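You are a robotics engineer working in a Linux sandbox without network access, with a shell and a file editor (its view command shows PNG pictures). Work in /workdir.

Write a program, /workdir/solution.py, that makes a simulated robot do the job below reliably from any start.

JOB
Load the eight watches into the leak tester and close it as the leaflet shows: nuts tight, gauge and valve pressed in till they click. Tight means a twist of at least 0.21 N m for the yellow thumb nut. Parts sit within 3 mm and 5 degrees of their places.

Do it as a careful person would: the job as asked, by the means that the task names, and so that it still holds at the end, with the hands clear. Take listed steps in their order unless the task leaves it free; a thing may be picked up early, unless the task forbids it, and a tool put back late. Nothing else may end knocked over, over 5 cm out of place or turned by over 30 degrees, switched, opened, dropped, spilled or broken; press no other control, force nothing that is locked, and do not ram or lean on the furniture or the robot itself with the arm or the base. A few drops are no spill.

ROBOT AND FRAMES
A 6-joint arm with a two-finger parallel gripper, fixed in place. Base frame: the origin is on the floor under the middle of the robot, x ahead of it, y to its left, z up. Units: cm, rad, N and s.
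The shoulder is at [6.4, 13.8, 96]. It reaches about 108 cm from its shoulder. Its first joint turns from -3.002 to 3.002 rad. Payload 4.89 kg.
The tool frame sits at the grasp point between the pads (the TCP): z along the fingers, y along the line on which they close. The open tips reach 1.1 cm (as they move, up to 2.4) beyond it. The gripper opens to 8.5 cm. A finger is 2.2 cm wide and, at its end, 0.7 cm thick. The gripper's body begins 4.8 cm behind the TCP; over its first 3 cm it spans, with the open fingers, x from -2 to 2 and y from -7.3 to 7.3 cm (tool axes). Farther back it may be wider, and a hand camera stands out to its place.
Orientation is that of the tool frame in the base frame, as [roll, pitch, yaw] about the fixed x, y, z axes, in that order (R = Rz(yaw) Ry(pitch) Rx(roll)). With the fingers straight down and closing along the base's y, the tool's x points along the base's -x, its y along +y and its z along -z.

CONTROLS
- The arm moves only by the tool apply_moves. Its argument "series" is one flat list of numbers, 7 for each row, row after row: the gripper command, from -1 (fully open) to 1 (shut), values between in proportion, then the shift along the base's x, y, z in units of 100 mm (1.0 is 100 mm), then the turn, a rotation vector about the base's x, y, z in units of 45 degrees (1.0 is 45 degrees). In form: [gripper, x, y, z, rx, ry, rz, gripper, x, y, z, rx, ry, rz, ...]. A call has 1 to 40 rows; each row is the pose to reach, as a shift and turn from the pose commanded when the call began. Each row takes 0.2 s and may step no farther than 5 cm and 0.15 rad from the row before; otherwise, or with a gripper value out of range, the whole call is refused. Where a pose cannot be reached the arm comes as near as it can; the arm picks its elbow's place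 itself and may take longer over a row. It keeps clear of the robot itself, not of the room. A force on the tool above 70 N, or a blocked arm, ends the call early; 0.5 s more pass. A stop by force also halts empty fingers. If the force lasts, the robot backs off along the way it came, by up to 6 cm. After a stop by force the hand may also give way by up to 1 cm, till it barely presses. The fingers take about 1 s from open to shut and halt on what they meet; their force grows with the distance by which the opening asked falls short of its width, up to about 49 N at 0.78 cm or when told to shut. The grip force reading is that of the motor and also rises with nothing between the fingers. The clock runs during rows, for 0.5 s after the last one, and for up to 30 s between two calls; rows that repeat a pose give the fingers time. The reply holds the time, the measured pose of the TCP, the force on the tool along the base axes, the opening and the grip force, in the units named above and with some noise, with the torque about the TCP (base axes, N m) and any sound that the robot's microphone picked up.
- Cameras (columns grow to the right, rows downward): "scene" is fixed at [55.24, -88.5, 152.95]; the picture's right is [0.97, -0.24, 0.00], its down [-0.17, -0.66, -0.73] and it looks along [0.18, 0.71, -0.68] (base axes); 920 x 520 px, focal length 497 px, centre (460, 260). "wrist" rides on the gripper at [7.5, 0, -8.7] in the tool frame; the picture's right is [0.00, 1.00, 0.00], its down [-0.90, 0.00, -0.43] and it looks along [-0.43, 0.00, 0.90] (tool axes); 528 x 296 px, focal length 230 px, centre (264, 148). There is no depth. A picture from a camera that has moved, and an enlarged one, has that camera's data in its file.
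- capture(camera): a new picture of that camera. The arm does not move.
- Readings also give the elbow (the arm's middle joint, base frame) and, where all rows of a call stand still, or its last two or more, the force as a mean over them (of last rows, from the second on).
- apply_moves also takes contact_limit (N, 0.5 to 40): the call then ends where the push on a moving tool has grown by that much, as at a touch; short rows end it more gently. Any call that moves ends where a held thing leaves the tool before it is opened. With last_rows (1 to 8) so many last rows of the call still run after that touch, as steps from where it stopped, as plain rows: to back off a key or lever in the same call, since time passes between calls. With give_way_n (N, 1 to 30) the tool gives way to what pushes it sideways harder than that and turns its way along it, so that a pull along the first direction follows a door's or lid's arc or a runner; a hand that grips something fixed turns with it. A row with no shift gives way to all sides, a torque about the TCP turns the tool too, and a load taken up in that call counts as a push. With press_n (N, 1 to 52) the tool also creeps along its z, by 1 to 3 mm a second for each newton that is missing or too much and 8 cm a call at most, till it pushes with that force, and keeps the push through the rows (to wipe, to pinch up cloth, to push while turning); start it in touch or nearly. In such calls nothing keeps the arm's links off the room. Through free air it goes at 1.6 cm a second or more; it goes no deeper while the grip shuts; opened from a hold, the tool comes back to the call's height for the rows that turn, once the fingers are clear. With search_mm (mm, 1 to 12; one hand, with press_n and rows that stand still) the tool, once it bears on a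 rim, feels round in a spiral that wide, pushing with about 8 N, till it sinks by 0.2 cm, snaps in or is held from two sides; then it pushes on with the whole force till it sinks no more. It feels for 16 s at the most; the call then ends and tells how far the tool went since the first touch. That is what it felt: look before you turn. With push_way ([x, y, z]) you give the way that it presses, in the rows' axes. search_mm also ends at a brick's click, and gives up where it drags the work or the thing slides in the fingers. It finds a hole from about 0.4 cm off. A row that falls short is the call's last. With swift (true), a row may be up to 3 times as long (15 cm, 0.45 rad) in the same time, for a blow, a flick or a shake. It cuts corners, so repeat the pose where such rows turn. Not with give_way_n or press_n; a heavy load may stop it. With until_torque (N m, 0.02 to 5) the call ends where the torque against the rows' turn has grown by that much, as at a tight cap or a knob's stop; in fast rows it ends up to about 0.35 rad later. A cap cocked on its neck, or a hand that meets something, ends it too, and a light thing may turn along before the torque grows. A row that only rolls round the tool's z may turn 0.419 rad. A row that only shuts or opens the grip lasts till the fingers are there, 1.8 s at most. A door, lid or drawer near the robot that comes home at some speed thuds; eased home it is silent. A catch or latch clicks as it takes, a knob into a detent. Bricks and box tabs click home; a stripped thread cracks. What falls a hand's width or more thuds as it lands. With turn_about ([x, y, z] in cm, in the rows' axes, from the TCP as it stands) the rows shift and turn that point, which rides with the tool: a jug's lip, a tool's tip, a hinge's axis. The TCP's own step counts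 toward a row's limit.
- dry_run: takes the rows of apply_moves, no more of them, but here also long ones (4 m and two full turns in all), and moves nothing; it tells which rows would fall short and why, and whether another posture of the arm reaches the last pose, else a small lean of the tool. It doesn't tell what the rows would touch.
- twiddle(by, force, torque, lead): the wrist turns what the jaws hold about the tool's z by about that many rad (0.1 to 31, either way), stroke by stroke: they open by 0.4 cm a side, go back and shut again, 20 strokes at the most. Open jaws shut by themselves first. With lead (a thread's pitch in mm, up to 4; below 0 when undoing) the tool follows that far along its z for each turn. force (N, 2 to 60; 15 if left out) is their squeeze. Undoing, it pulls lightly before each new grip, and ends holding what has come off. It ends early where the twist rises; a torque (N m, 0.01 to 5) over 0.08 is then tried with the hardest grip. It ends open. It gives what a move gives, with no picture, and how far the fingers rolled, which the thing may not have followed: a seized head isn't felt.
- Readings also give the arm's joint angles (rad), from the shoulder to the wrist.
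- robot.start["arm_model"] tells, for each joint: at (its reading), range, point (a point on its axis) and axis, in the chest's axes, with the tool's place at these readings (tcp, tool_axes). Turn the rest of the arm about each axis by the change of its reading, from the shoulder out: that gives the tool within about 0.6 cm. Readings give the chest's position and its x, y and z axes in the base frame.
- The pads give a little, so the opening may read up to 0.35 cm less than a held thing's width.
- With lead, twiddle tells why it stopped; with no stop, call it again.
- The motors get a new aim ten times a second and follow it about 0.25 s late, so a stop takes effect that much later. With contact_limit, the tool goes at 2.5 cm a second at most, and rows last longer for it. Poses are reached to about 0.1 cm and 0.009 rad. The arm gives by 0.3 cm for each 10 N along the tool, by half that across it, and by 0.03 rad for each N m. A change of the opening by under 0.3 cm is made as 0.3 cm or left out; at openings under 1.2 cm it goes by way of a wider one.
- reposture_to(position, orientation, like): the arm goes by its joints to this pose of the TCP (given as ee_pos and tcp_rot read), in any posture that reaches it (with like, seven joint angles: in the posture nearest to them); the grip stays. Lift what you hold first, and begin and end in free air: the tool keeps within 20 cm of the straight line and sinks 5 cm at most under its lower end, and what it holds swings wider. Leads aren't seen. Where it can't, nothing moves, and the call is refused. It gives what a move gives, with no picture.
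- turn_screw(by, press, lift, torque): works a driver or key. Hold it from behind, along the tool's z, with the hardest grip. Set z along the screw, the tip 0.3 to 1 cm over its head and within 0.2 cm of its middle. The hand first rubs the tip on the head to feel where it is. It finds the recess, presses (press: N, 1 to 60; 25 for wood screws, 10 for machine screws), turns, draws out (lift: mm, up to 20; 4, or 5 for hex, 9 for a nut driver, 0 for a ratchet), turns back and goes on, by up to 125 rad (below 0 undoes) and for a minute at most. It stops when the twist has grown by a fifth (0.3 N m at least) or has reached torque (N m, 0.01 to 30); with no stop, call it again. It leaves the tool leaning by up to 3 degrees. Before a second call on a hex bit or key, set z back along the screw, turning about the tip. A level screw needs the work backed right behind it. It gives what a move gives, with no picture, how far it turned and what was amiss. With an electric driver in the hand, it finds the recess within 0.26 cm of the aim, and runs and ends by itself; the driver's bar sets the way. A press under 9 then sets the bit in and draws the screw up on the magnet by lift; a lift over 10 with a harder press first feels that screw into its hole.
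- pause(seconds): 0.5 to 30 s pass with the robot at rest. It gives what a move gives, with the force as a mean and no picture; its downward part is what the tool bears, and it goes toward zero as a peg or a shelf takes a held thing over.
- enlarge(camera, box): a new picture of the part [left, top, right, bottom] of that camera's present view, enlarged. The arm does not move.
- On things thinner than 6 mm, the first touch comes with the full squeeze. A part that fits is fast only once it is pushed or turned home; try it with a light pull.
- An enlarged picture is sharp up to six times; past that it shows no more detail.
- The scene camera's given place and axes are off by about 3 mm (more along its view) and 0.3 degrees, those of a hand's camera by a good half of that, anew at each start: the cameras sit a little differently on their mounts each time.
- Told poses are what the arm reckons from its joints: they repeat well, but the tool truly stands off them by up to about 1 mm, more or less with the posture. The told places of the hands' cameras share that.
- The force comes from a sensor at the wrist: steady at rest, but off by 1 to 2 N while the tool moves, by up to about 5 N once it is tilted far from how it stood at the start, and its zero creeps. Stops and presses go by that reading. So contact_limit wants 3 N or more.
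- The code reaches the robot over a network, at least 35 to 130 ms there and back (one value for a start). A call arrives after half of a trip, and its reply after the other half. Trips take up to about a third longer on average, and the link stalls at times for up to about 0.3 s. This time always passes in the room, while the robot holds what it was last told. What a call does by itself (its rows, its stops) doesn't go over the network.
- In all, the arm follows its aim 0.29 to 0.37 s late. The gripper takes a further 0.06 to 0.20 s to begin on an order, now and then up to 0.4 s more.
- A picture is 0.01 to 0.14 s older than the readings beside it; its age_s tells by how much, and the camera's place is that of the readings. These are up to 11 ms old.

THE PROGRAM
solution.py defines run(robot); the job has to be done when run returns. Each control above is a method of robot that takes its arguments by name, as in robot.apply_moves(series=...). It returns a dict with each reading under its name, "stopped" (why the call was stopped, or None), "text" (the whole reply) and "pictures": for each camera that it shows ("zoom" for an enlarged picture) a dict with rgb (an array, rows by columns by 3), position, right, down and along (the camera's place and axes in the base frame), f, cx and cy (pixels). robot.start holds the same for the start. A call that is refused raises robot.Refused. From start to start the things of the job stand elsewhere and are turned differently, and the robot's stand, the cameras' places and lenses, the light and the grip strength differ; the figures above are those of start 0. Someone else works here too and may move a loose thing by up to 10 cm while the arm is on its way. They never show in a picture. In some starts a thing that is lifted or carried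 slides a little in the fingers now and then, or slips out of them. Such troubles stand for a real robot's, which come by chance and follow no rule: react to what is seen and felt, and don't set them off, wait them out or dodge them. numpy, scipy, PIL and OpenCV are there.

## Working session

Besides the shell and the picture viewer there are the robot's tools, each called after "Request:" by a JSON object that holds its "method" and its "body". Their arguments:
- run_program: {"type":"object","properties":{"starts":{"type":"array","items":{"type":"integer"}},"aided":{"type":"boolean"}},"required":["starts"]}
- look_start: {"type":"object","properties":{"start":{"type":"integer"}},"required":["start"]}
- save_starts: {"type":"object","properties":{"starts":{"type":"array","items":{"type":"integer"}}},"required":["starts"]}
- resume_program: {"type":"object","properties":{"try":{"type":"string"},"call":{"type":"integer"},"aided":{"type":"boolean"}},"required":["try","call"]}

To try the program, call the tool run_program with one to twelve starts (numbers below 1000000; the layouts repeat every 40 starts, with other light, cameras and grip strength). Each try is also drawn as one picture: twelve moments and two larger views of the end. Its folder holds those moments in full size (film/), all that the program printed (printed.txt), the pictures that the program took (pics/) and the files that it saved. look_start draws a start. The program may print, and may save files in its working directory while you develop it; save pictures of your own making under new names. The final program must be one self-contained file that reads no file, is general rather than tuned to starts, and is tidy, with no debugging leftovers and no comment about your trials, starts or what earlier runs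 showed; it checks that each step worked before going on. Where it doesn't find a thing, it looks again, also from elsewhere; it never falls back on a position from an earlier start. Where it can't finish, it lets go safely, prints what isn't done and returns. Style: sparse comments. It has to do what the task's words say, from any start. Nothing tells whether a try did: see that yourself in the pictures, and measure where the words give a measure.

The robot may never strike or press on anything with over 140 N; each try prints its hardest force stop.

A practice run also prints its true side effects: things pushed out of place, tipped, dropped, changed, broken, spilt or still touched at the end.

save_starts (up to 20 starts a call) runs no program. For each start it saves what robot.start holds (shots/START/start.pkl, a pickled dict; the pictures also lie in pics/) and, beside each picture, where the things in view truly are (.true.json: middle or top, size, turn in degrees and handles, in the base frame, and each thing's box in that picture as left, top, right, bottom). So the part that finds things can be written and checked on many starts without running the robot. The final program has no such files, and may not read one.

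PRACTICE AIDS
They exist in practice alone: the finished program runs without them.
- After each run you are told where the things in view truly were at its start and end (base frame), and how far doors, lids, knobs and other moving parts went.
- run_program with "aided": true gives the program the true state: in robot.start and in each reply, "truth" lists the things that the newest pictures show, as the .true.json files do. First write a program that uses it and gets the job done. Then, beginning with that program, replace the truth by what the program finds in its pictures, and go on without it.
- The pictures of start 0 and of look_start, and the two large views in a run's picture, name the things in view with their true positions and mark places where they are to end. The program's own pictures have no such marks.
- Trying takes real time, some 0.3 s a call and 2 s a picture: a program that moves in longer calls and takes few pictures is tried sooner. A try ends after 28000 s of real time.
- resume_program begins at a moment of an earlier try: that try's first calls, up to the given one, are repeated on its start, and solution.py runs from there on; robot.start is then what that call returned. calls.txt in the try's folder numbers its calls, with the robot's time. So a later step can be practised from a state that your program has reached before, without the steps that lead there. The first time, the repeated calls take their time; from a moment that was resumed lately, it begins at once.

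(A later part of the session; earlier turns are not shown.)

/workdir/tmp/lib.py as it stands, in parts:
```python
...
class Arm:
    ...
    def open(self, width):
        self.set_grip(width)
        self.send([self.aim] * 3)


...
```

```bash
cd /workdir; cat src/0_head.py src/1_shapes.py
```

```text
"""Loads eight watches into the leak tester and closes it. Units: cm, rad, N."""
import cv2
import numpy as np
from scipy.spatial.transform import Rotation

PI = np.pi
UP = np.array([0.0, 0.0, 1.0])
BENCH = 74.0


class Trouble(Exception):
    """A step that cannot be finished."""


def unit(v):
    v = np.asarray(v, float)
    return v / (np.linalg.norm(v, axis=-1, keepdims=True) + 1e-12)


def wrap(angle, period=2 * PI):
    return (angle + period / 2) % period - period / 2


def heading(angle):
    return np.stack([np.cos(angle), np.sin(angle), 0 * angle], -1)


def bearing(v):
    return np.arctan2(v[1], v[0])


def turned(rotvec):
    return Rotation.from_rotvec(rotvec).as_matrix()


def rotvec(R):
    return Rotation.from_matrix(R).as_rotvec()


def frame(p=(0, 0, 0), R=None, yaw=0.0):
    T = np.eye(4)
    T[:3, :3] = turned(UP * yaw) if R is None else R
    T[:3, 3] = p
    return T


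def inverse(T):
    return frame(-T[:3, :3].T @ T[:3, 3], T[:3, :3].T)


def carry(T, points):
    return np.asarray(points, float) @ T[:3, :3].T + T[:3, 3]


def shifted(T, step):
    return frame(T[:3, 3] + step, T[:3, :3])


def yaw_of(T):
    return bearing(T[:3, 0])


def tilt_of(T):
    return np.arccos(np.clip(T[2, 2], -1, 1))


def apart(A, B):
    return np.linalg.norm(A[:2, 3] - B[:2, 3])


def pointing(yaw, lean=0.0):
    """Fingers down and leaning toward yaw, with the camera behind them."""
    return turned(UP * yaw) @ turned([0, -lean, 0]) @ np.diag([-1.0, 1.0, -1.0])
class Shape:
    """A part's edges, round sides, solid cores and colours, with z up from its foot."""

    def __init__(self, radius, height, period=None):
        self.radius, self.height, self.period = radius, height, period
        self.edges = np.zeros((0, 4, 3))
        self.rods, self.cores, self.paint, self.pieces = [], [], [], []
        self.cloud = np.zeros((0, 3))

    def add(self, P, T, face, other):
        rows = np.stack(np.broadcast_arrays(P, unit(T), unit(face), unit(other)), 1)
        self.edges = np.concatenate([self.edges, rows])

    def outline(self, P, T, kind):
        """Adds a counter-clockwise, level curve; kind tells which faces meet in it."""
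        out = np.cross(T, UP)
        faces = {"top": (UP, out), "hole": (UP, -out), "mark": (UP, UP), "bottom": (-UP, out),
                 "foot": (out, out), "inner": (-out, -out)}[kind]
        self.add(P, T, *faces)

    def circle(self, r, z, kind, at=(0, 0), n=32):
        a = (np.arange(n) + 0.5) * 2 * PI / n
        self.outline(heading(a) * r + [at[0], at[1], z], heading(a + PI / 2), kind)

    def line(self, a, b, kind, n, yaw=0.0):
        a, b = carry(frame(yaw=yaw), [a, b])
        self.outline(a + np.outer((np.arange(n) + 0.5) / n, b - a), np.tile(b - a, (n, 1)), kind)

    def box(self, hx, hy, z, kind, n, x=0.0, corner=0.0, rounded=False, yaw=0.0):
        for k, (sx, sy) in enumerate(((1, 1), (-1, 1), (-1, -1), (1, -1))):
            mid = np.array([x + sx * (hx - corner), sy * (hy - corner), z])
            out = heading(k * PI / 2)
            span = 2 * ((hy, hx)[k % 2] - corner) * heading((k + 1) * PI / 2)
            self.line(mid + corner * out - span, mid + corner * out, kind, n, yaw)
            if rounded:
                a = (k + np.array([0.2, 0.5, 0.8])) * PI / 2
                self.outline(mid + corner * heading(a), heading(a + PI / 2), kind)

    def rod(self, r, z0, z1, at=(0, 0), n=6, solid=True):
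        self.cores.append((at[0], at[1], r, z0, z1))
        if solid:
            self.solid(heading(np.linspace(0, 2 * PI, int(11 * r) + 5))[:, :2] * r + at[:2], z0, z1)
        if n:
            self.rods.append((np.array([at[0], at[1], 0.0]), r, z0 + (z1 - z0) * np.linspace(0.1, 0.9, n)))

    def solid(self, rim, z0, z1, hollow=False):
        """A convex prism for the hand to keep clear of."""
        layers = [np.column_stack([rim, np.full(len(rim), z)]) for z in np.linspace(z0, z1, int((z1 - z0) / 0.7) + 2)]
        middle = layers[-1].mean(0)
        self.pieces.append(np.vstack([layers[0], layers[-1]]))
        if not hollow:
            shares = np.arange(0.0, 1.0, 0.8 / np.linalg.norm(layers[-1] - middle, axis=1).max())
            layers += [middle + k * (layers[-1] - middle)[::max(1, int(0.9 / (k + 0.05)))] for k in shares]
        self.cloud = np.vstack([self.cloud] + layers)

    def slab(self, hx, hy, z0, z1, at=(0, 0)):
        corners = np.array([(hx, hy), (-hx, hy), (-hx, -hy), (hx, -hy), (hx, hy)]) + at
        sides = [np.linspace(a, b, int(np.linalg.norm(b - a) / 0.6) + 2)[1:] for a, b in zip(corners, corners[1:])]
        self.solid(np.vstack(sides), z0, z1)

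    def colour(self, name, r, z, n=12, start=0.0):
        self.paint.append((name, heading(start + np.arange(n) * 2 * PI / n) * r + UP * z))

    def facing(self, eye):
        """Points and tangents of the edges that face an eye in the part's frame."""
        P, T, face, other = self.edges.transpose(1, 0, 2)
        sight = unit(eye - P)
        seen = np.maximum((sight * face).sum(1), (sight * other).sum(1)) > 0.12
        points, tangents = [P[seen]], [T[seen]]
        for centre, r, heights in self.rods:
            away = np.linalg.norm((eye - centre)[:2])
            if away > max(1.5 * r, 0.2 * abs(eye[2] - heights[0])):
                for side in (1, -1):
                    rim = centre + r * heading(bearing(eye - centre) + side * np.arccos(r / away))
                    points.append(rim + np.outer(heights, UP))
                    tangents.append(np.tile(UP, (len(heights), 1)))
        return np.concatenate(points), np.concatenate(tangents)

    def hides(self, points, eye, grow):
        """Which points (in the part's frame) lie behind its cores."""
        if not self.cores:
            return np.zeros(len(points), bool)
        x, y, r, z0, z1 = np.array(self.cores).T
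        d = eye - points
        ox, oy, oz = points[:, :1] - x, points[:, 1:2] - y, points[:, 2:]
        a = d[:, :1] ** 2 + d[:, 1:2] ** 2 + 1e-9
        b = ox * d[:, :1] + oy * d[:, 1:2]
        root = np.sqrt(np.maximum(b * b - a * (ox * ox + oy * oy - (r + grow) ** 2), 0))
        ta, tb = (z0 - grow - oz) / (d[:, 2:] + 1e-9), (z1 + grow - oz) / (d[:, 2:] + 1e-9)
        enter = np.maximum(np.maximum((-b - root) / a, np.minimum(ta, tb)), 0)
        leave = np.minimum(np.minimum((root - b) / a, np.maximum(ta, tb)), 1)
        return (leave > enter + 1e-6).any(1)


STUDS = heading(np.arange(3) * 2 * PI / 3) * 9.2
PORT = np.array([-9.8, -8.5, 3.0])
PLATE_TOP, BOSS_TOP, POST_TOP, STUD_TOP = 1.6, 2.8, 8.3, 11.3
POCKET, DISC_PLATE = 3.9, 0.4


def base_shape():
    s = Shape(16.0, STUD_TOP, 2 * PI)
    s.box(11.66, 10.9, 1.56, "top", 20, corner=0.5)
    s.slab(11.7, 11.0, 0, PLATE_TOP)
    for y in (-12.0, 12.0):
        s.slab(1.2, 1.1, 0, 0.6, (0, y))
    s.circle(6.51, BOSS_TOP, "top", n=64)
    s.circle(6.69, PLATE_TOP, "foot", n=64)
    s.rod(6.5, PLATE_TOP, BOSS_TOP, n=0)
    for stud in STUDS:
        s.rod(0.395, PLATE_TOP, 10.0, stud, n=10)
        s.rod(0.38, 10.0, STUD_TOP - 0.1, stud, n=0)
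        s.circle(0.31, STUD_TOP, "mark", stud, n=8)
    s.circle(1.1, PORT[2], "top", PORT, n=20)
    s.circle(0.49, PORT[2], "hole", PORT, n=12)
    s.circle(1.1, PLATE_TOP, "foot", PORT, n=20)
    s.rod(1.1, PLATE_TOP, PORT[2], PORT, n=2)
    s.box(0.3, 0.3, POST_TOP, "mark", 2)
    s.box(0.49, 0.49, BOSS_TOP, "foot", 2)
    s.rod(0.49, BOSS_TOP, 8.0, n=0)
    s.paint.append(("gold", PORT + 0.8 * heading(np.arange(8) * PI / 4)))
    return s


def tube_shape(outer, inner, height, colour, n):
    s = Shape(outer, height)
    s.circle(outer, height, "top", n=n)
    s.circle(inner, height, "hole", n=n)
    if colour:
        s.circle(outer, 0, "foot", n=n)
        s.colour(colour, (outer + inner) / 2, height, n=n // 2)
    return s


def ring_shape():
    s = tube_shape(7.75, 6.81, 0.5, "red", 72)
    s.circle(6.81, 0, "inner", n=72)
    for a in np.arange(48) * PI / 24:
        s.rod(0.45, 0, 0.5, heading(a) * 7.28, n=0)
    return s


def barrel_shape():
    s = tube_shape(7.45, 6.84, 7.0, None, 90)
    s.circle(7.45, 0, "foot", n=40)
    s.rod(7.45, 0, 7.0, n=8, solid=False)
    s.solid(heading(np.arange(80) * PI / 40)[:, :2] * 7.3, 0, 7.0, hollow=True)
    s.cores, s.pieces = [], []
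    return s


def spacer_shape():
    s = tube_shape(1.2, 0.77, 1.2, "orange", 32)
    s.rod(1.2, 0, 1.2, n=4)
    return s


def disc_shape():
    s = Shape(6.4, 1.6, PI / 2)
    s.circle(6.4, 0.38, "top", n=64)
    s.circle(1.2, 1.58, "top", n=20)
    s.box(0.55, 0.55, 1.58, "hole", 4)
    s.rod(6.4, 0, 0.38, n=0)
    s.rod(1.2, 0.38, 1.58, n=2)
    for k in range(4):
        s.box(1.45, 1.75, 0.38, "mark", 6, x=POCKET, corner=0.5, yaw=k * PI / 2)
    s.colour("white", 5.0, 0.38, n=4, start=PI / 4)
    return s


def watch_shape():
    s = Shape(2.3, 1.1, PI)
    s.box(1.39, 1.69, 1.06, "mark", 10, corner=0.53, rounded=True)
    s.box(1.575, 1.875, 1.01, "top", 10, corner=0.66, rounded=True)
    for at in ((0.8, 1.1), (-0.8, 1.1), (0.8, -1.1), (-0.8, -1.1), (0.8, 0), (-0.8, 0), (0, 1.1), (0, -1.1)):
        s.rod(0.78, 0, 1.0, at, n=0, solid=False)
    s.slab(1.6, 1.9, 0, 1.1)
    s.colour("grey", 0.9, 1.06)
    return s


def lid_shape():
    s = Shape(10.7, 3.5, 2 * PI / 3)
    a = (np.arange(72) + 0.5) * PI / 36
    a = a[abs(wrap(a, 2 * PI / 3)) > 0.2]
    s.outline(heading(a) * 7.45 + UP * 1.27, heading(a + PI / 2), "top")
    s.circle(1.5, 3.48, "top", n=24)
    s.circle(0.49, 3.48, "hole", n=12)
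    s.rod(7.45, 0.3, 1.27, n=0)
    s.rod(1.5, 1.27, 3.48, n=4)
    for stud in STUDS:
        corners = [(7.6, -1.29, 1.26), (10.59, -1.29, 1.26), (10.59, 1.29, 1.26), (7.6, 1.29, 1.26)]
        for k in range(3):
            s.line(corners[k], corners[k + 1], "top", 7, yaw=bearing(stud))
        s.circle(0.49, 1.26, "hole", stud, n=14)
        s.rod(1.29, 0.3, 1.26, stud, n=0)
    s.colour("blue", 5.0, 1.27)
    s.colour("blue", 8.1, 1.27, n=3)
    return s


def nut_shape():
    s = Shape(1.52, 1.88, 2 * PI / 7)
    a = np.arange(70) * 2 * PI / 70
    P = heading(a) * (1.356 + 0.16 * np.cos(7 * a))[:, None]
    T = np.roll(P, -1, 0) - np.roll(P, 1, 0)
    s.outline(P + UP * 1.87, T, "top")
    s.outline(P[::2] + UP * 0.55, T[::2], "foot")
    s.circle(0.43, 1.87, "hole", n=20)
    s.rod(1.25, 0.55, 1.87, n=0, solid=False)
    s.solid(heading(np.arange(20) * PI / 10)[:, :2] * 1.5, 0, 1.88)
    s.colour("gold", 0.85, 1.87)
    return s


def valve_shape():
    s = Shape(1.0, 3.8)
    s.rod(0.45, 0.1, 1.0, n=6)
    s.rod(0.8, 1.0, 2.6, n=10)
    s.rod(1.0, 2.6, 3.6, n=8)
    s.circle(0.42, 0.05, "bottom", n=14)
    s.circle(0.8, 1.0, "bottom", n=24)
    s.circle(1.0, 2.6, "bottom", n=28)
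    s.circle(1.0, 3.6, "top", n=28)
    s.circle(0.8, 3.8, "mark", n=20)
    s.colour("red", 1.02, 3.1)
    s.colour("red", 0.4, 3.82, n=4)
    s.colour("gold", 0.82, 1.8)
    return s


def gauge_shape():
    s = Shape(2.2, 3.65)
    s.rod(0.45, 0.1, 1.0, n=6)
    s.rod(0.8, 1.0, 2.0, n=0)
    s.rod(2.19, 2.0, 3.55, n=6)
    s.circle(0.42, 0.05, "bottom", n=12)
    s.circle(2.19, 2.02, "bottom", n=40)
    s.circle(2.19, 3.55, "top", n=40)
    s.circle(1.95, 3.63, "mark", n=48)
    s.circle(0.19, 3.64, "mark", n=8)
    s.colour("white", 1.1, 3.63)
    return s


def block_shape():
    s = Shape(5.4, 1.8, 2 * PI)
    s.box(1.97, 4.97, 1.78, "top", 14)
    for y in (-3.2, 2.7):
        s.circle(0.54, 1.78, "hole", (0, y), n=14)
    for y in (-3.0, -1.0, 1.0, 3.0):
        s.rod(1.95, 0, 1.78, (0, y), n=0, solid=False)
    s.slab(2.0, 5.0, 0, 1.8)
    return s


SHAPES = {"base": base_shape(), "ring": ring_shape(), "disc": disc_shape(), "watch": watch_shape(),
          "spacer": spacer_shape(), "barrel": barrel_shape(), "lid": lid_shape(), "nut": nut_shape(),
          "valve": valve_shape(), "gauge": gauge_shape(), "block": block_shape()}


def tip_reach(width):
    """How far the fingertips stand beyond the TCP."""
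    return np.sqrt(32.5 - (width / 2 - 0.6) ** 2) - 3.27


def hand_boxes(width):
    """The hand as boxes (low corner, high corner) in the tool frame."""
    w, tip = width / 2, tip_reach(width)
    wide = 6.3 + 0.12 * width
    finger = [((-1.1, w, tip - 3.8), (1.1, w + 0.72, tip)),
              ((-0.8, w + 0.7, tip - 3.8), (0.8, w + 1.4, tip - 0.55)),
              ((-1.45, max(w - 0.5, 0), tip - 6.3), (1.45, w + 3.0, tip - 3.8)),
              ((-1.9, 0.5, -9.8), (1.9, wide, tip - 6.3))]
    other = [((lo[0], -hi[1], lo[2]), (hi[0], -lo[1], hi[2])) for lo, hi in finger]
    body = [((-2.0, -2.0, -9.8), (2.0, 2.0, -4.8)), ((-3.8, -3.8, -20.0), (3.8, 3.8, -9.8)),
            ((5.7, -1.4, -12.0), (9.4, 1.4, -8.2)), ((-5.8, -5.8, -30.0), (5.8, 5.8, -19.0))]
    return np.array(finger + other + body)


def box_corners(box):
    return np.array([(x, y, z) for x in box[:, 0] for y in box[:, 1] for z in box[:, 2]])
```

```bash
cd /workdir; cat src/2_vision.py
```

```text
class View:
    """A picture with its camera; mount is the hand camera's offset from its given place."""

    def __init__(self, picture, mount=None, gain=1.0, tool=None, width=8.5):
        self.rgb = (picture["rgb"] * gain).astype(np.float32)
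        self.size = np.array(self.rgb.shape[1::-1])
        self.f, self.centre = picture["f"], np.array([picture["cx"], picture["cy"]])
        axes = np.column_stack([picture[k] for k in ("right", "down", "along")])
        self.given = frame(picture["position"], Rotation.from_matrix(axes).as_matrix())
        self.tool, self.hand = tool, hand_boxes(width)
        self.cache = {}
        self.remount(np.eye(4) if mount is None else mount)

    def remount(self, mount):
        self.pose = self.given @ mount
        self.eye = self.pose[:3, 3]

    def project(self, points):
        q = (points - self.eye) @ self.pose[:3, :3]
        return q[..., :2] / np.maximum(q[..., 2:], 0.5) * self.f + self.centre

    def scale(self, point):
        return self.f / max((point - self.eye) @ self.pose[:3, 2], 1.0)

    def inside(self, uv, border=3):
        return ((uv > border) & (uv < self.size - border)).all(-1)

    def sample(self, image, uv):
        at = (uv.reshape(-1, uv.shape[-2], 2) - 0.5).astype(np.float32)
        return cv2.remap(image, at, None, cv2.INTER_LINEAR).reshape(uv.shape[:-1] + image.shape[2:])

    def behind_hand(self, points):
        if self.tool is None:
            return np.zeros(len(points), bool)
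        local = carry(inverse(self.tool), points)[:, None]
        d = carry(inverse(self.tool), self.eye) - local + 1e-9
        boxes = self.hand[:-2]
        ta, tb = (boxes[:, 0] - 0.05 - local) / d, (boxes[:, 1] + 0.05 - local) / d
        enter, leave = np.minimum(ta, tb).max(2), np.maximum(ta, tb).min(2)
        return (np.minimum(leave, 1) > np.maximum(enter, 0)).any(1)

    def sees(self, points, others=()):
        seen = self.inside(self.project(points)) & ~self.behind_hand(points)
        for kind, T in others:
            back = inverse(T)
            seen &= ~SHAPES[kind].hides(carry(back, points), carry(back, self.eye), 0.06)
        return seen

    def edges(self, kind, T, others=()):
        """The visible edge points of a part, their pixels and their normals in the picture."""
        shape, eye = SHAPES[kind], carry(inverse(T), self.eye)
        P, tangent = shape.facing(eye)
        free = ~shape.hides(P, eye, -0.04)
        P, tangent = carry(T, P[free]), tangent[free] @ T[:3, :3].T
        seen = self.sees(P, others)
        P, tangent = P[seen], tangent[seen]
        uv = self.project(P)
        along = unit(self.project(P + 0.01 * tangent) - uv)
        return P, uv, np.stack([-along[:, 1], along[:, 0]], 1)

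    def grain(self, blur):
        """Edge direction (as a doubled angle) times a saturating edge strength."""
        blur = 2 ** (round(2 * np.log2(max(blur, 1.0))) / 2)
        if blur not in self.cache:
            smooth = cv2.GaussianBlur(self.rgb, (0, 0), blur)
            gx, gy = (cv2.Sobel(smooth, -1, *d) * blur / 8 for d in ((1, 0), (0, 1)))
            xx, xy, yy = (gx * gx).sum(2), (gx * gy).sum(2), (gy * gy).sum(2)
            floor = 2 * np.sqrt(np.median(xx + yy)) + 3
            self.cache[blur] = np.dstack([xx - yy, 2 * xy]) / (xx + yy + floor ** 2)[..., None]
        return self.cache[blur]

    def strength(self, uv, normal, blur):
        doubled = np.stack([normal[:, 0] ** 2 - normal[:, 1] ** 2, 2 * normal.prod(1)], 1)
        return (self.sample(self.grain(blur), uv) * doubled).sum(-1)

    def offsets(self, uv, normal, reach):
        """How far along each normal the nearest clear edge lies, and whether there is one."""
        if "smooth" not in self.cache:
            self.cache["smooth"] = cv2.GaussianBlur(self.rgb, (0, 0), 0.7)
        s = np.arange(-reach - 1.5, reach + 1.6, 0.5)
        line = uv[:, None] + s[:, None] * normal[:, None]
        side = normal[:, None, ::-1] * [1, -1]
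        profile = sum(self.sample(self.cache["smooth"], line + k * side) for k in (-1, 0, 1)) / 3
        g, s = np.linalg.norm(profile[:, 2:] - profile[:, :-2], axis=2), s[1:-1]
        before, mid, after = g[:, :-2], g[:, 1:-1], g[:, 2:]
        peaks = mid * ((mid >= before) & (mid > after))
        at = np.arange(len(g)), (peaks / (peaks + 12) * np.exp(-(s[1:-1] / reach) ** 2 / 2)).argmax(1)
        shift = (before[at] - after[at]) / np.minimum(before[at] - 2 * mid[at] + after[at], -1e-6) / 4
        found = s[1:-1][at[1]] + shift
        clear = self.strength(uv + found[:, None] * normal, normal, 1.0) > 0.12
        return found, clear & (peaks[at] > 2)

    def slopes(self, P, normal):
        """How far each edge moves along its normal for a shift of its point."""
        q = (P - self.eye) @ self.pose[:3, :3]
        local = np.column_stack([normal, -(normal * q[:, :2]).sum(1) / q[:, 2]]) * self.f / q[:, 2:]
        return local @ self.pose[:3, :3].T

    def mask(self, name):
        if name not in self.cache:
            hue, sat, value = cv2.split(cv2.cvtColor(cv2.GaussianBlur(self.rgb, (0, 0), 0.8), cv2.COLOR_RGB2HSV))
            mat = (hue > 125) & (hue < 192) & (sat > 0.2)
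            level = np.median(value[mat]) if mat.mean() > 0.03 else 70.0
            masks = {"mat": mat, "bare": ~mat,
                     "red": ((hue > 340) | (hue < 15)) & (sat > 0.42) & (value > 25),
                     "orange": (hue > 15) & (hue < 39) & (sat > 0.5) & (value > 40),
                     "gold": (hue > 36) & (hue < 72) & (sat > 0.3) & (value > 35),
                     "blue": (hue > 198) & (hue < 245) & (sat > 0.45) & (value > 30),
                     "white": (sat < 0.25) & (value > min(1.15 * level, 150)),
                     "grey": (sat < 0.33) | (value < 0.45 * level)}
            self.cache.update({k: m.astype(np.float32) for k, m in masks.items()})
        return self.cache[name]

    def uncovered(self, things):
        """The pixels that show neither the hand nor one of the things."""
        free = np.ones(self.rgb.shape[:2], np.float32)
        pieces = [carry(T, piece) for kind, T in things for piece in SHAPES[kind].pieces]
        if self.tool is not None:
            pieces += [carry(self.tool, box_corners(box)) for box in self.hand[[0, 1, 2, 4, 5, 6]]]
        for piece in pieces:
            uv = self.project(piece)
            if abs(uv).max() < 2e4:
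                cv2.fillConvexPoly(free, cv2.convexHull(uv.astype(np.int32)), 0)
        return cv2.erode(free, np.ones((5, 5), np.uint8))

    def plan(self, image, z, step):
        """An image redrawn as seen from above at height z, with the place of each cell."""
        corners = np.array([[0, 0], [1, 0], [0, 1], [1, 1]]) * self.size
        rays = np.column_stack([(corners - self.centre) / self.f, np.ones(4)]) @ self.pose[:3, :3].T
        ground = self.eye[:2] + rays[:, :2] / np.maximum(-rays[:, 2:], 0.15) * (self.eye[2] - z)
        low, high = np.clip(ground.min(0), -30, 125), np.clip(ground.max(0), -30, 125)
        low[1], high[1] = np.clip([ground[:, 1].min(), ground[:, 1].max()], -120, 120)
        x, y = np.meshgrid(*(np.arange(a - step, b + step, step) for a, b in zip(low, high)), indexing="ij")
        places = np.dstack([x, y, np.full_like(x, z)])
        return self.sample(image, self.project(places)), places


class Fit:
    """A part's pose with the share of its edges (support) and colours that agree."""

    def __init__(self, kind, pose, support=0.0, colour=0.0, seen=0):
        self.kind, self.pose, self.support, self.colour, self.seen = kind, pose, support, colour, seen

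    @property
    def middle(self):
        return carry(self.pose, UP * SHAPES[self.kind].height / 2)

    @property
    def merit(self):
        return self.support * min(1.0, self.colour / 0.8) * min(1.0, self.seen / 30)

    def __repr__(self):  #DBG
        return "%s%s s%.2f c%.2f n%d" % (self.kind, show(self.pose), self.support, self.colour, self.seen)  #DBG


FLAT = (1.0, 1.0, 0.02, 0.003, 0.003, 0.3)
LOOSE = (1.0, 1.0, 0.3, 0.1, 0.1, 0.3)


def grid(reach, count, first=(1, 0, 0), second=(0, 1, 0)):
    a, b = np.meshgrid(*[np.linspace(-reach, reach, count)] * 2)
    return np.outer(a, first) + np.outer(b, second)


def scan(view, kind, poses, shifts, step, others=(), keep=1):
    """The best of the poses, each tried at every shift."""
    results = []
    for T in poses:
        P, _, normal = view.edges(kind, T, others)
        if len(P) >= 10:
            thin = slice(None, None, len(P) // 150 + 1)
            blur = 0.55 * step * view.scale(T[:3, 3])
            score = view.strength(view.project(P[thin] + shifts[:, None]), normal[thin], blur).mean(1)
            results.append((score.max(), shifted(T, shifts[score.argmax()])))
    return [T for _, T in sorted(results, key=lambda r: -r[0])[:keep]]


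def refine(views, kind, T, spread=FLAT, axes=np.eye(3), others=(), reach=0.25, pivot=None):
    """Pulls a pose onto the edges; spread is how far it may shift and turn along the axes."""
    pivot = carry(T, UP * SHAPES[kind].height / 2) if pivot is None else pivot
    start, x, prior = T, np.zeros(6), np.diag(np.array(spread, float) ** -2)
    for share in (1.0, 0.6, 0.3, 0.15, 0.1):
        rows, gaps, widths = [], [], []
        for view in views:
            P, uv, normal = view.edges(kind, T, others)
            if len(P):
                width = np.clip(share * reach * view.scale(pivot), 1.5, 25)
                gap, found = view.offsets(uv, normal, width)
                slope = view.slopes(P, normal)[found]
                rows.append(np.hstack([slope @ axes, np.cross(P[found] - pivot - axes @ x[:3], slope) @ axes]))
                gaps.append(gap[found])
                widths.append(np.full(found.sum(), max(0.5, width / 4)))
        if sum(map(len, gaps)) < 8:
            return Fit(kind, T)
        x = x + robust_step(np.vstack(rows), np.concatenate(gaps), np.concatenate(widths), prior, x)
        R = turned(axes @ x[3:])
        T = frame(pivot + axes @ x[:3] - R @ pivot, R) @ start
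    return judge(views, kind, T, others)


def robust_step(rows, gaps, widths, prior, x):
    step = np.zeros(len(x))
    for _ in range(6):
        weight = min(1.0, 60 / len(gaps)) / (widths ** 2 + (gaps - rows @ step) ** 2)
        step = np.linalg.solve(rows.T * weight @ rows + prior, rows.T * weight @ gaps - prior @ x)
    return step


def judge(views, kind, T, others=()):
    hits, colours, shape = [], [], SHAPES[kind]
    for view in views:
        _, uv, normal = view.edges(kind, T, others)
        if len(uv):
            slack = max(0.8, 0.035 * view.scale(T[:3, 3]))
            gap, found = view.offsets(uv, normal, 2 * slack)
            hits += list(found & (abs(gap) < slack))
        for name, P in shape.paint:
            P = carry(T, P[~shape.hides(P, carry(inverse(T), view.eye), -0.04)])
            P = P[view.sees(P, others)]
            if len(P):
                colours += list(view.sample(view.mask(name), view.project(P)))
    return Fit(kind, T, np.mean(hits) if hits else 0.0, np.mean(colours) if colours else 1.0, len(hits))


def resting(kind, place, bench):
    """The ways in which a part may lie with its middle over a place."""
    shape, spot = SHAPES[kind], np.array([place[0], place[1], bench])
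    count = 1 if shape.period is None else int(np.ceil(shape.period * max(shape.radius, 3) / 0.7))
    poses = [frame(spot, yaw=k * (shape.period or 0) / count) for k in range(count)]
    if kind == "ring":
        poses.append(frame(spot + UP * 1.3))
    if kind in ("valve", "gauge"):
        tilt, height, middle = (1.446, 0.66, 3.1) if kind == "valve" else (0.835, 0.24, 2.6)
        for a in np.arange(24) * PI / 12:
            R = turned(UP * a) @ turned([0, tilt, 0])
            poses.append(frame(spot + UP * height - R[:, 2] * [middle, middle, 0], R))
    return poses


def match(view, kind, place, bench, reach=0.9, others=()):
    """Fits a part that lies about at a place."""
    fits = []
    for T in scan(view, kind, resting(kind, place, bench), grid(reach, 11), reach / 5, others, keep=2):
        fits.append(settle([view], kind, T, others))
    return max(fits, key=lambda fit: fit.merit, default=Fit(kind, np.eye(4)))


def settle(views, kind, T, others=(), reach=0.3):
    """Refines the pose of a part at rest."""
    free = kind == "ring" or tilt_of(T) > 0.1
    return refine(views, kind, T, (1.0, 1.0, 0.1, 0.03, 0.03, 0.3) if free else FLAT, others=others, reach=reach)


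# Colour, height, and the radii between which the colour is present and absent.
CUES = {"base": ("bare", 1.6, (0, 10.5), (16, 18)), "ring": ("red", 1.6, (6.8, 7.8), (0, 5.5)),
        "lid": ("blue", 1.3, (0, 7.2), (7.8, 9.5)), "disc": ("bare", 0.4, (0, 6.2), (6.8, 7.8)),
        "block": ("bare", 1.8, (0, 2.4), (5.6, 6.4)), "nut": ("gold", 1.5, (0.5, 1.3), (2.2, 2.8)),
        "spacer": ("orange", 0.9, (0.6, 1.2), (1.9, 2.4)), "valve": ("red", 1.2, (0, 0.8), (1.7, 2.6)),
        "watch": ("grey", 0.8, (0, 1.6), (2.7, 3.3)), "gauge": ("bare", 2.4, (0, 1.8), (3.4, 4.0)),
        "barrel": (None, 7.0, (6.9, 7.4), (7.7, 8.2))}


def seeds(view, kind, bench, unknown):
    """Likely places of a kind of part among the unknown pixels, with their scores."""
    colour, height, present, absent = CUES[kind]
    step = 0.5 if kind in ("base", "lid") else 0.25
    image = view.mask(colour) if colour else np.log(view.rgb[..., 0] + 15)
    layers, places = view.plan(np.dstack([image * unknown, unknown]), bench + height, step)
    n = int(max(present[1], absent[1]) / step) + 1
    r = np.hypot(*np.mgrid[-n:n + 1, -n:n + 1]) * step

    def mean(low, high):
        kernel = ((r >= low) & (r <= high)).astype(np.float32)
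        total, share = cv2.split(cv2.filter2D(layers, -1, kernel / kernel.sum(), borderType=cv2.BORDER_CONSTANT))
        return total / np.maximum(share, 0.05), share

    score, share = mean(*present)
    if colour:
        score = (score - mean(*absent)[0]) * (share > 0.7)
    else:
        score = 8 * (score - np.maximum(mean(*absent)[0], mean(6.1, 6.6)[0])) * (share > 0.6)
    found = []
    while len(found) < (10 if kind == "watch" else 5) and score.max() > 0.4:
        place = places[np.unravel_index(score.argmax(), score.shape)]
        found.append((place, min(score.max(), 1.0)))
        score[np.linalg.norm(places - place, axis=2) < max(present[1], 2.5)] = 0
    return found


def calibrate(views, base):
    """The hand camera's mount and the base's pose that fit all views of the base together."""
    mount, x = np.eye(4), np.zeros(10)
    prior = np.diag(np.array([0.3, 0.3, 0.3, 0.005, 0.005, 0.005, 1.0, 1.0, 0.1, 0.05]) ** -2)
    start = base
    for reach in (0.6, 0.45, 0.3, 0.2, 0.1, 0.07, 0.07):
        rows, gaps, widths = [], [], []
        for view in views:
            view.remount(mount)
            P, uv, normal = view.edges("base", base)
            width = max(1.5, reach * view.scale(base[:3, 3]))
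            gap, found = view.offsets(uv, normal, width)
            P, slope, axes = P[found], view.slopes(P, normal)[found], view.pose[:3, :3]
            rows.append(np.hstack([-slope @ axes, -np.cross(P - view.eye, slope) @ axes,
                                   slope, np.cross(P - base[:3, 3], slope)[:, 2:]]))
            gaps.append(gap[found])
            widths.append(np.full(found.sum(), max(0.4, width / 4)))
        x = x + robust_step(np.vstack(rows), np.concatenate(gaps), np.concatenate(widths), prior / 8, x)
        mount = frame(x[:3], turned(x[3:6]))
        base = frame(start[:3, 3] + x[6:9], yaw=yaw_of(start) + x[9])
    for view in views:
        view.remount(mount)
    log("calibration", np.round(x, 4), [judge([v], "base", base) for v in views])  #DBG
    return mount, base
```

```bash
cd /workdir; cat src/3_arm.py src/4_bench.py src/9_debug.py; cat tools/t1.py; cat tmp/collect.py
```

```text
class Arm:
    """Straight moves of the tool, with the commanded pose kept track of."""

    def __init__(self, robot):
        self.robot, self.state = robot, robot.start
        model = robot.start["arm_model"]
        point, side = np.array(model["point"]), np.array(model["axis"][1])

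        def length(a, b):
            return np.linalg.norm(np.cross(point[b] - point[a], side))

        self.hip = point[0] + robot.start["chest position"]
        self.offset = (point[5] - point[0]) @ side
        self.span, self.wrist = length(1, 3) + length(3, 4), length(4, 6) * np.sqrt(0.5)
        self.tool = np.linalg.norm(np.array(model["tcp"]) - point[6]) + self.wrist
        self.roll_limit = model["range"][6][1] - 0.06
        self.aim, self.grip = self.pose, -1.0

    @property
    def pose(self):
        return frame(self.state["ee_pos"], Rotation.from_euler("xyz", self.state["tcp_rot"]).as_matrix())

    @property
    def width(self):
        return self.state["grip_width"]

    def solve(self, p, z):
        """Spare reach, and the tool's x axis at zero roll, for a TCP and finger direction."""
        centre = p - self.tool * z - self.hip
        swing = bearing(centre) - np.arcsin(min(1.0, self.offset / np.linalg.norm(centre[:2])))
        link = unit(np.cross(z, heading(swing + PI / 2)))
        joint = centre - self.wrist * link
        reach = np.hypot(joint @ heading(swing), joint[2])
        return min(self.span - reach, reach - 18.0), -link

    def roll(self, T):
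        zero = self.solve(T[:3, 3], T[:3, 2])[1]
        return np.arctan2(np.cross(zero, T[:3, 0]) @ T[:3, 2], zero @ T[:3, 0])

    def spare(self, T):
        return self.solve(T[:3, 3], T[:3, 2])[0]

    def reaches(self, T, margin=0.5):
        return self.spare(T) > margin and abs(self.roll(T)) < self.roll_limit

    def between(self, A, B, t):
        p = A[:3, 3] + t * (B[:3, 3] - A[:3, 3])
        turn, roll = rotvec(B[:3, :3] @ A[:3, :3].T), self.roll(B) - self.roll(A)
        if np.linalg.norm(turn) < 0.5 and abs(roll) < 2.0:
            return frame(p, turned(t * turn) @ A[:3, :3])
        z = unit(A[:3, 2] + t * (B[:3, 2] - A[:3, 2]))
        x = turned(z * (self.roll(A) + t * roll)) @ self.solve(p, z)[1]
        return frame(p, np.column_stack([x, np.cross(z, x), z]))

    def steps(self, A, B, pace):
        turn = max(np.linalg.norm(rotvec(B[:3, :3] @ A[:3, :3].T)), abs(self.roll(B) - self.roll(A)))
        n = int(np.ceil(max(np.linalg.norm(B[:3, 3] - A[:3, 3]) / pace, turn / 0.12, 1)))
        while True:
            poses = [self.between(A, B, (k + 1) / n) for k in range(n)]
            if all(np.linalg.norm(rotvec(b[:3, :3] @ a[:3, :3].T)) < 0.135 for a, b in zip([A] + poses, poses)):
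                return poses
            n += 1 + n // 6

    def send(self, poses, **options):
        start, rows = self.aim, []
        for T in poses:
            turn = rotvec(T[:3, :3] @ start[:3, :3].T)
            rows += [self.grip, *(T[:3, 3] - start[:3, 3]) / 10, *turn / (PI / 4)]
        self.state = self.robot.apply_moves(series=[float(v) for v in rows], **options)
        self.aim = poses[-1]
        log("  move", len(poses), options, np.round(self.aim[:3, 3], 2), self.state["ee_pos"], self.state["force"], self.width, self.state["stopped"] and self.state["stopped"][:70], extra(self.state))  #DBG
        return self.state["stopped"]

    def move(self, *goals, pace=4.5, rest=1, **options):
        """Goes through the goals; returns why the arm stopped early, or None."""
        poses = []
        for goal in goals:
            poses += self.steps(poses[-1] if poses else self.aim, goal, pace)
        poses += poses[-1:] * rest
        while poses:
            n, start = 1, self.aim
            while n < min(len(poses), 40) and np.linalg.norm(rotvec(poses[n][:3, :3] @ start[:3, :3].T)) < 2.0:
                n += 1
            stopped = self.send(poses[:n], **options)
            if stopped:
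                self.aim = self.nearest([start] + poses[:n])
                return stopped
            poses = poses[n:]
        return None

    def nearest(self, poses):
        """The point of a path that the tool got to."""
        here, best = self.pose, []
        for A, B in zip(poses, poses[1:]):
            way = B[:3, 3] - A[:3, 3]
            t = np.clip((here[:3, 3] - A[:3, 3]) @ way / (way @ way + 1e-9), 0, 1)
            best.append(self.between(A, B, t))
        T = min(best, key=lambda T: np.linalg.norm(T - here))
        return T if np.linalg.norm(T - here) < 0.3 else here

    def resync(self):
        """In free air the tool stands where it is commanded."""
        here = self.pose
        off = np.linalg.norm(here[:3, 3] - self.aim[:3, 3])
        turn = np.linalg.norm(rotvec(here[:3, :3] @ self.aim[:3, :3].T))
        self.aim = self.between(self.aim, here, 1.0 if off > 0.14 or turn > 0.014 else 0.3)

    def set_grip(self, width):
        self.grip = float(np.clip(1 - (width - 0.05) / 4.23, -1, 1))

    def open(self, width):
        self.set_grip(width)
        self.send([self.aim] * 3)
COUNTS = {"ring": 1, "disc": 2, "lid": 1, "block": 1, "barrel": 1, "nut": 3, "spacer": 2, "valve": 1, "gauge": 1,
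          "watch": 8}
CELLS = np.dstack(np.meshgrid(np.arange(-30.0, 130), np.arange(-120.0, 120), [BENCH], indexing="ij"))


def mat_cells(view):
    """The cells of the bench's plane in which a picture shows the green mat."""
    ahead = (CELLS - view.eye) @ view.pose[:3, 2] > 5
    return (view.sample(view.mask("mat"), view.project(CELLS)) > 0.6) & ahead


def largest(mask):
    count, labels, stats, _ = cv2.connectedComponentsWithStats(mask.astype(np.uint8))
    return labels == 1 + stats[1:, cv2.CC_STAT_AREA].argmax() if count > 1 else mask


class Bench:
    """What is known to lie where: the tester with its fitted parts, the loose parts, the leaflet."""

    def __init__(self, base):
        self.base, self.z = base, base[2, 3]
        self.loose, self.fitted = [], []
        self.mat = np.zeros(CELLS.shape[:2], bool)
        self.leaflet = np.zeros((0, 3))
        self.leaflet_foot = None

    def add_mat(self, view):
        self.mat |= cv2.morphologyEx(mat_cells(view).astype(np.uint8), cv2.MORPH_OPEN, np.ones((3, 3))) > 0
        self.outline = cv2.convexHull(CELLS[largest(self.mat)][:, :2].astype(np.float32))

    def inland(self, place):
        """How far a place lies inside the mat's border."""
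        return cv2.pointPolygonTest(self.outline, (float(place[0]), float(place[1])), True)

    def find_leaflet(self, view):
        """Takes the lower edge of the large bare patch behind the tester for the leaflet's foot."""
        local = np.dstack(np.meshgrid(np.arange(12.5, 42, 0.5), np.arange(-32, 32, 0.5), [0.0], indexing="ij"))
        white = view.sample(view.mask("white") * view.uncovered(self.tester), view.project(carry(self.base, local)))
        patch = largest(cv2.morphologyEx((white > 0.5).astype(np.uint8), cv2.MORPH_OPEN, np.ones((2, 2))) > 0)
        hull = cv2.convexHull(local[patch][:, :2].astype(np.float32)) if patch.sum() > 150 else np.zeros((0, 1, 2))
        corners = cv2.approxPolyDP(hull, 1.0, True)[:, 0] if len(hull) else []
        sides = [(a, b) for a, b in zip(corners, np.roll(corners, -1, 0)) if a[1] - b[1] > max(18, 2 * abs(a[0] - b[0]))]
        if sides:
            a, b = (np.append(p, 0.0) for p in max(sides, key=lambda side: side[0][1] - side[1][1]))
            along = unit(b - a)
            self.leaflet_foot = carry(self.base, [a - 2 * along, b + 2 * along])
            slope = self.base[:3, :3] @ np.cross(UP, along) * 0.45 + UP
            foot = np.linspace(*self.leaflet_foot, 45)
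            self.leaflet = np.vstack([foot + slope * h for h in np.arange(0.0, 30.0)])
            log("leaflet", a, b)  #DBG

    def behind_leaflet(self, place):
        if self.leaflet_foot is None:
            return False
        a, b = self.leaflet_foot
        return np.cross(b - a, place - a)[2] > 0 and -0.15 < (place - a) @ (b - a) / ((b - a) @ (b - a)) < 1.15

    @property
    def tester(self):
        return [("base", self.base)] + self.fitted

    def things(self, but=None):
        return self.tester + [(fit.kind, fit.pose) for fit in self.loose if fit is not but]

    def all_of(self, kind):
        return [fit for fit in self.loose if fit.kind == kind]

    def obstacles(self, near, but=None, extra=()):
        clouds = [carry(T, SHAPES[kind].cloud) for kind, T in self.things(but) + list(extra)]
        points = np.vstack(clouds + [self.leaflet])
        return points[np.linalg.norm(points[:, :2] - near[:2], axis=1) < 27]

    def update(self, view):
        """Checks the known parts that a picture shows and adds the ones that are new."""
        for fit in list(self.loose):
            shape, others = SHAPES[fit.kind], self.near(fit)
            probes = fit.middle + 0.6 * min(shape.radius, 7.0) * heading(np.arange(8) * PI / 4)
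            if view.sees(probes, others).all():
                again = settle([view], fit.kind, fit.pose, others)
                if again.merit < 0.35:
                    self.loose.remove(fit)
                elif view.scale(fit.middle) > 0.9 * fit.scale:
                    fit.pose, fit.scale = again.pose, view.scale(fit.middle)
        for kinds in (("ring", "disc", "lid", "block", "barrel"), ("nut", "spacer", "valve", "gauge", "watch")):
            unknown, found = view.uncovered(self.things()), []
            for kind in kinds:
                for place, cue in seeds(view, kind, self.z, unknown):
                    if self.vacant(kind, place):
                        fit = match(view, kind, place, self.z, others=self.tester)
                        fit.rank, fit.scale = fit.merit + 0.3 * cue, view.scale(place)
                        found.append(fit)
            for fit in sorted(found, key=lambda fit: -fit.rank):
                if fit.rank > (0.62 if SHAPES[fit.kind].radius < 3 else 0.8) and self.vacant(fit.kind, fit.middle):
                    self.loose.append(fit)

    def near(self, fit):
        """The things that may hide part of a loose one."""
        return [(kind, T) for kind, T in self.things(fit) if apart(T, fit.pose) < SHAPES[kind].radius + 12]

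    def vacant(self, kind, place):
        """Whether a part of this kind could lie at a place."""
        if self.inland(place) < 0.5 or self.behind_leaflet(place):
            return False
        if abs(carry(inverse(self.base), place)[:2]).max() < 11.0:
            return False
        body = {"lid": 7.4, "block": 2.0, "ring": 7.7}
        return all(np.linalg.norm((fit.middle - place)[:2]) > 0.75 * sum(body.get(k, SHAPES[k].radius) for k in (kind, fit.kind))
                   for fit in self.loose)
import pickle, time
LOG = []


def log(*a):
    if not LOG:
        LOG.append(open("log.txt", "w"))
    print(*a, file=LOG[0], flush=True)


def extra(state):
    known = ("time", "ee_pos", "tcp_rot", "force", "mean force", "moment", "grip_width", "grasp_force", "joint", "elbow", "chest", "stopped")
    return " | ".join(l[:200] for l in state["text"].split("\n") if not l.startswith(known))


def show(T):
    return "[%.2f %.2f %.2f y%.1f t%.1f]" % (*T[:3, 3], np.degrees(yaw_of(T)), np.degrees(tilt_of(T)))
import sys,json,time; sys.path[:0]=['/workdir/tmp','/workdir/tools']
from lib import *
for s in map(int,sys.argv[1:]):
    S=pickle.load(open(f'/workdir/runs/009_start{s}/survey.pkl','rb'))
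    tr=json.load(open(f'/workdir/shots/{s}/pics/000_scene.true.json'))['things']
    v=View(S['over'],tool=S['over']['tool']); t=time.time()
    b=max([match(v,'base',p,74,reach=2.0) for p,c in seeds(v,'base',74,v.uncovered([]))],key=lambda f:f.merit)
    c=np.median(v.sample(v.rgb,v.project(carry(b.pose,heading(np.arange(24)*.26)*8+UP*1.6))),0); gain=c.mean()/c
    B=Bench(b.pose); B.add_mat(View(S['scene'])); B.add_mat(v); B.find_leaflet(View(S['over'],gain=gain,tool=S['over']['tool']))
    for k in [f't{i}' for i in range(6)]:
        v=View(S[k],gain=gain,tool=S[k]['tool']); B.add_mat(v); B.update(v)
    print(s,b,'t',round(time.time()-t,1),'leaf',None if B.leaflet_foot is None else carry(inverse(B.base),B.leaflet_foot)[:,:2].round().tolist())
    out=[]
    for kind in COUNTS:
        l=[]
        for f in B.all_of(kind):
            d=[np.linalg.norm(f.middle[:2]-x['centre'][:2]) for x in tr if kind in x['name']]
            true=bool(d) and min(d)<(2 if kind=='lid' else .6)
            l.append('%.2f'%f.rank+('' if true else '@%.0f,%.0f'%tuple(f.middle[:2])+('t%.0f'%np.degrees(tilt_of(f.pose)) if kind in('valve','gauge') else '')))
        out.append(kind+('' if len(l)==COUNTS[kind] else '!!')+' '+' '.join(l))
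    print('   ','; '.join(out))
def run(robot):
    arm = Arm(robot); out = {'scene': robot.start['pictures']['scene']}
    sc = out['scene']
    X, Y = np.meshgrid(np.arange(20, 130.), np.arange(-110, 110.), indexing='ij')
    d = (np.stack([X, Y, 0 * X + 74], -1) - sc['position']) @ np.array([sc['right'], sc['down'], sc['along']]).T
    uv = (d[..., :2] / d[..., 2:] * sc['f'] + [sc['cx'], sc['cy']]).astype(np.float32)
    hsv = cv2.cvtColor(cv2.remap(sc['rgb'], uv[..., 0], uv[..., 1], cv2.INTER_LINEAR), cv2.COLOR_RGB2HSV)
    m = (hsv[..., 0] > 65) & (hsv[..., 0] < 98) & (hsv[..., 1] > 70)
    c = np.array([np.median(X[m]), np.median(Y[m]), 74]); az = bearing(c[:2] - [6, 0]); log(c, az)
    def look(name, P, dist, yaw, lean, k):
        R = pointing(yaw, lean)
        ray = unit([-0.43 - 0.9 * (100 - 148) / 230, 0, 0.9 - 0.43 * (100 - 148) / 230])
        T = frame(P - R @ (ray * dist + [7.5, 0, -8.7]), R)
        log(name, arm.spare(T), arm.roll(T))
        arm.move(T); log(arm.state['joint angles'], arm.roll(arm.pose), arm.spare(arm.pose))
        p = robot.capture(camera='wrist')['pictures']['wrist'] if k == 1 else robot.enlarge(camera='wrist', box=[264 - 264 / k, 100 - 148 / k, 264 + 264 / k, 100 + 148 / k])['pictures']['zoom']
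        out[name] = dict(p, tool=arm.pose, width=arm.width)
    look('over', c - heading(az) * 12, 52, az, 0.1, 1)
    ax = heading(0. if abs(az) < .45 else az)
    for i, (u, v) in enumerate(((-21, 40), (2, 40), (2, -5), (-21, -5), (-21, -45), (2, -45))):
        P = c + ax * u + np.cross(UP, ax) * v
        look(f't{i}', P, 48, bearing(ax), 0.05 if u < 0 else 0.2, 2)
    pickle.dump(out, open('survey.pkl', 'wb'))
```

View /workdir/start0/pics/000_scene.png

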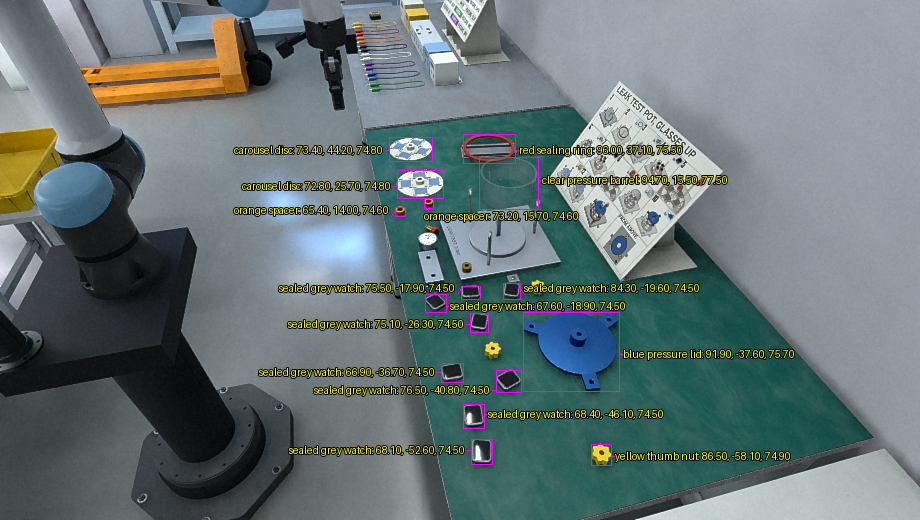

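```bash
cd /workdir; cat tools/mont.py; python3 - <<'E'
import pickle,cv2,json
S=pickle.load(open('runs/009_start45/survey.pkl','rb'))
print(S.keys())
cv2.imwrite('tmp/a.png',cv2.resize(S['over']['rgb'][...,::-1],None,fx=1.8,fy=1.8))
tr=json.load(open('shots/45/pics/000_scene.true.json'))
print(tr.keys())
for t in tr['things']: print({k:v for k,v in t.items() if k!='box'})
E
```

```text
import sys,cv2,numpy as np
def mont(out,ims,cols):
    h=max(i.shape[0] for i in ims); w=max(i.shape[1] for i in ims)
    ims=[cv2.copyMakeBorder(i,0,h-i.shape[0],0,w-i.shape[1],0) for i in ims]
    while len(ims)%cols: ims.append(ims[0]*0)
    cv2.imwrite(out,np.vstack([np.hstack(ims[i:i+cols]) for i in range(0,len(ims),cols)]))
if __name__=='__main__':
    ims=[]
    for f in sys.argv[3:]:
        i=cv2.imread(f); cv2.putText(i,f.split('/')[-1][:-4],(3,14),0,0.45,(0,255,255),1); ims.append(i)
    mont(sys.argv[1],ims,int(sys.argv[2]))
dict_keys(['scene', 'over', 't0', 't1', 't2', 't3', 't4', 't5'])
dict_keys(['time_s', 'things'])
{'name': 'red sealing ring', 'centre': [87.1, 31.7, 75.5], 'size': [15.5, 15.5, 0.5], 'yaw': 7.0, 'tilt': 0, 'foot_top_z': [75.3, 75.8]}
{'name': 'clear pressure barrel', 'centre': [91.3, 7.6, 77.5], 'size': [14.9, 14.9, 7.0], 'yaw': 112.0, 'tilt': 0, 'foot_top_z': [74.0, 81.0]}
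{'name': 'blue pressure lid', 'centre': [90.4, -36.6, 75.7], 'size': [19.7, 18.1, 3.5], 'yaw': -14.0, 'tilt': 0, 'foot_top_z': [74.0, 77.5]}
{'name': 'carousel disc', 'centre': [67.4, 25.0, 74.8], 'size': [12.8, 12.8, 1.6], 'yaw': -108.0, 'tilt': 0, 'foot_top_z': [74.0, 75.6]}
{'name': 'orange spacer', 'centre': [62.5, 10.4, 74.6], 'size': [2.4, 2.4, 1.2], 'yaw': -21.0, 'tilt': 0, 'foot_top_z': [74.0, 75.2]}
{'name': 'sealed grey watch', 'centre': [63.3, -28.1, 74.5], 'size': [3.3, 3.9, 1.1], 'yaw': -81.0, 'tilt': 0, 'foot_top_z': [74.0, 75.1]}
{'name': 'sealed grey watch', 'centre': [63.4, -35.4, 74.5], 'size': [3.3, 3.9, 1.1], 'yaw': -113.0, 'tilt': 0, 'foot_top_z': [74.0, 75.1]}
{'name': 'sealed grey watch', 'centre': [62.4, -43.8, 74.5], 'size': [3.3, 3.9, 1.1], 'yaw': -115.0, 'tilt': 0, 'foot_top_z': [74.0, 75.1]}
{'name': 'sealed grey watch', 'centre': [63.5, -53.1, 74.5], 'size': [3.3, 3.9, 1.1], 'yaw': -80.0, 'tilt': 0, 'foot_top_z': [74.0, 75.1]}
{'name': 'carousel disc', 'centre': [73.1, 7.9, 74.8], 'size': [12.8, 12.8, 1.6], 'yaw': 88.0, 'tilt': 0, 'foot_top_z': [74.0, 75.6]}
{'name': 'orange spacer', 'centre': [60.4, 5.7, 74.6], 'size': [2.4, 2.4, 1.2], 'yaw': 175.0, 'tilt': 0, 'foot_top_z': [74.0, 75.2]}
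{'name': 'sealed grey watch', 'centre': [71.5, -35.2, 74.5], 'size': [3.3, 3.9, 1.1], 'yaw': 71.0, 'tilt': 0, 'foot_top_z': [74.0, 75.1]}
{'name': 'sealed grey watch', 'centre': [62.7, -9.6, 74.5], 'size': [3.3, 3.9, 1.1], 'yaw': -37.0, 'tilt': 0, 'foot_top_z': [74.0, 75.1]}
{'name': 'sealed grey watch', 'centre': [70.1, -42.1, 74.5], 'size': [3.3, 3.9, 1.1], 'yaw': -68.0, 'tilt': 0, 'foot_top_z': [74.0, 75.1]}
{'name': 'sealed grey watch', 'centre': [71.6, -53.3, 74.5], 'size': [3.3, 3.9, 1.1], 'yaw': -61.0, 'tilt': 0, 'foot_top_z': [74.0, 75.1]}
{'name': 'yellow thumb nut', 'centre': [89.0, -53.6, 74.9], 'size': [3.0, 3.0, 1.9], 'yaw': 52.0, 'tilt': 0, 'foot_top_z': [74.0, 75.9]}
```

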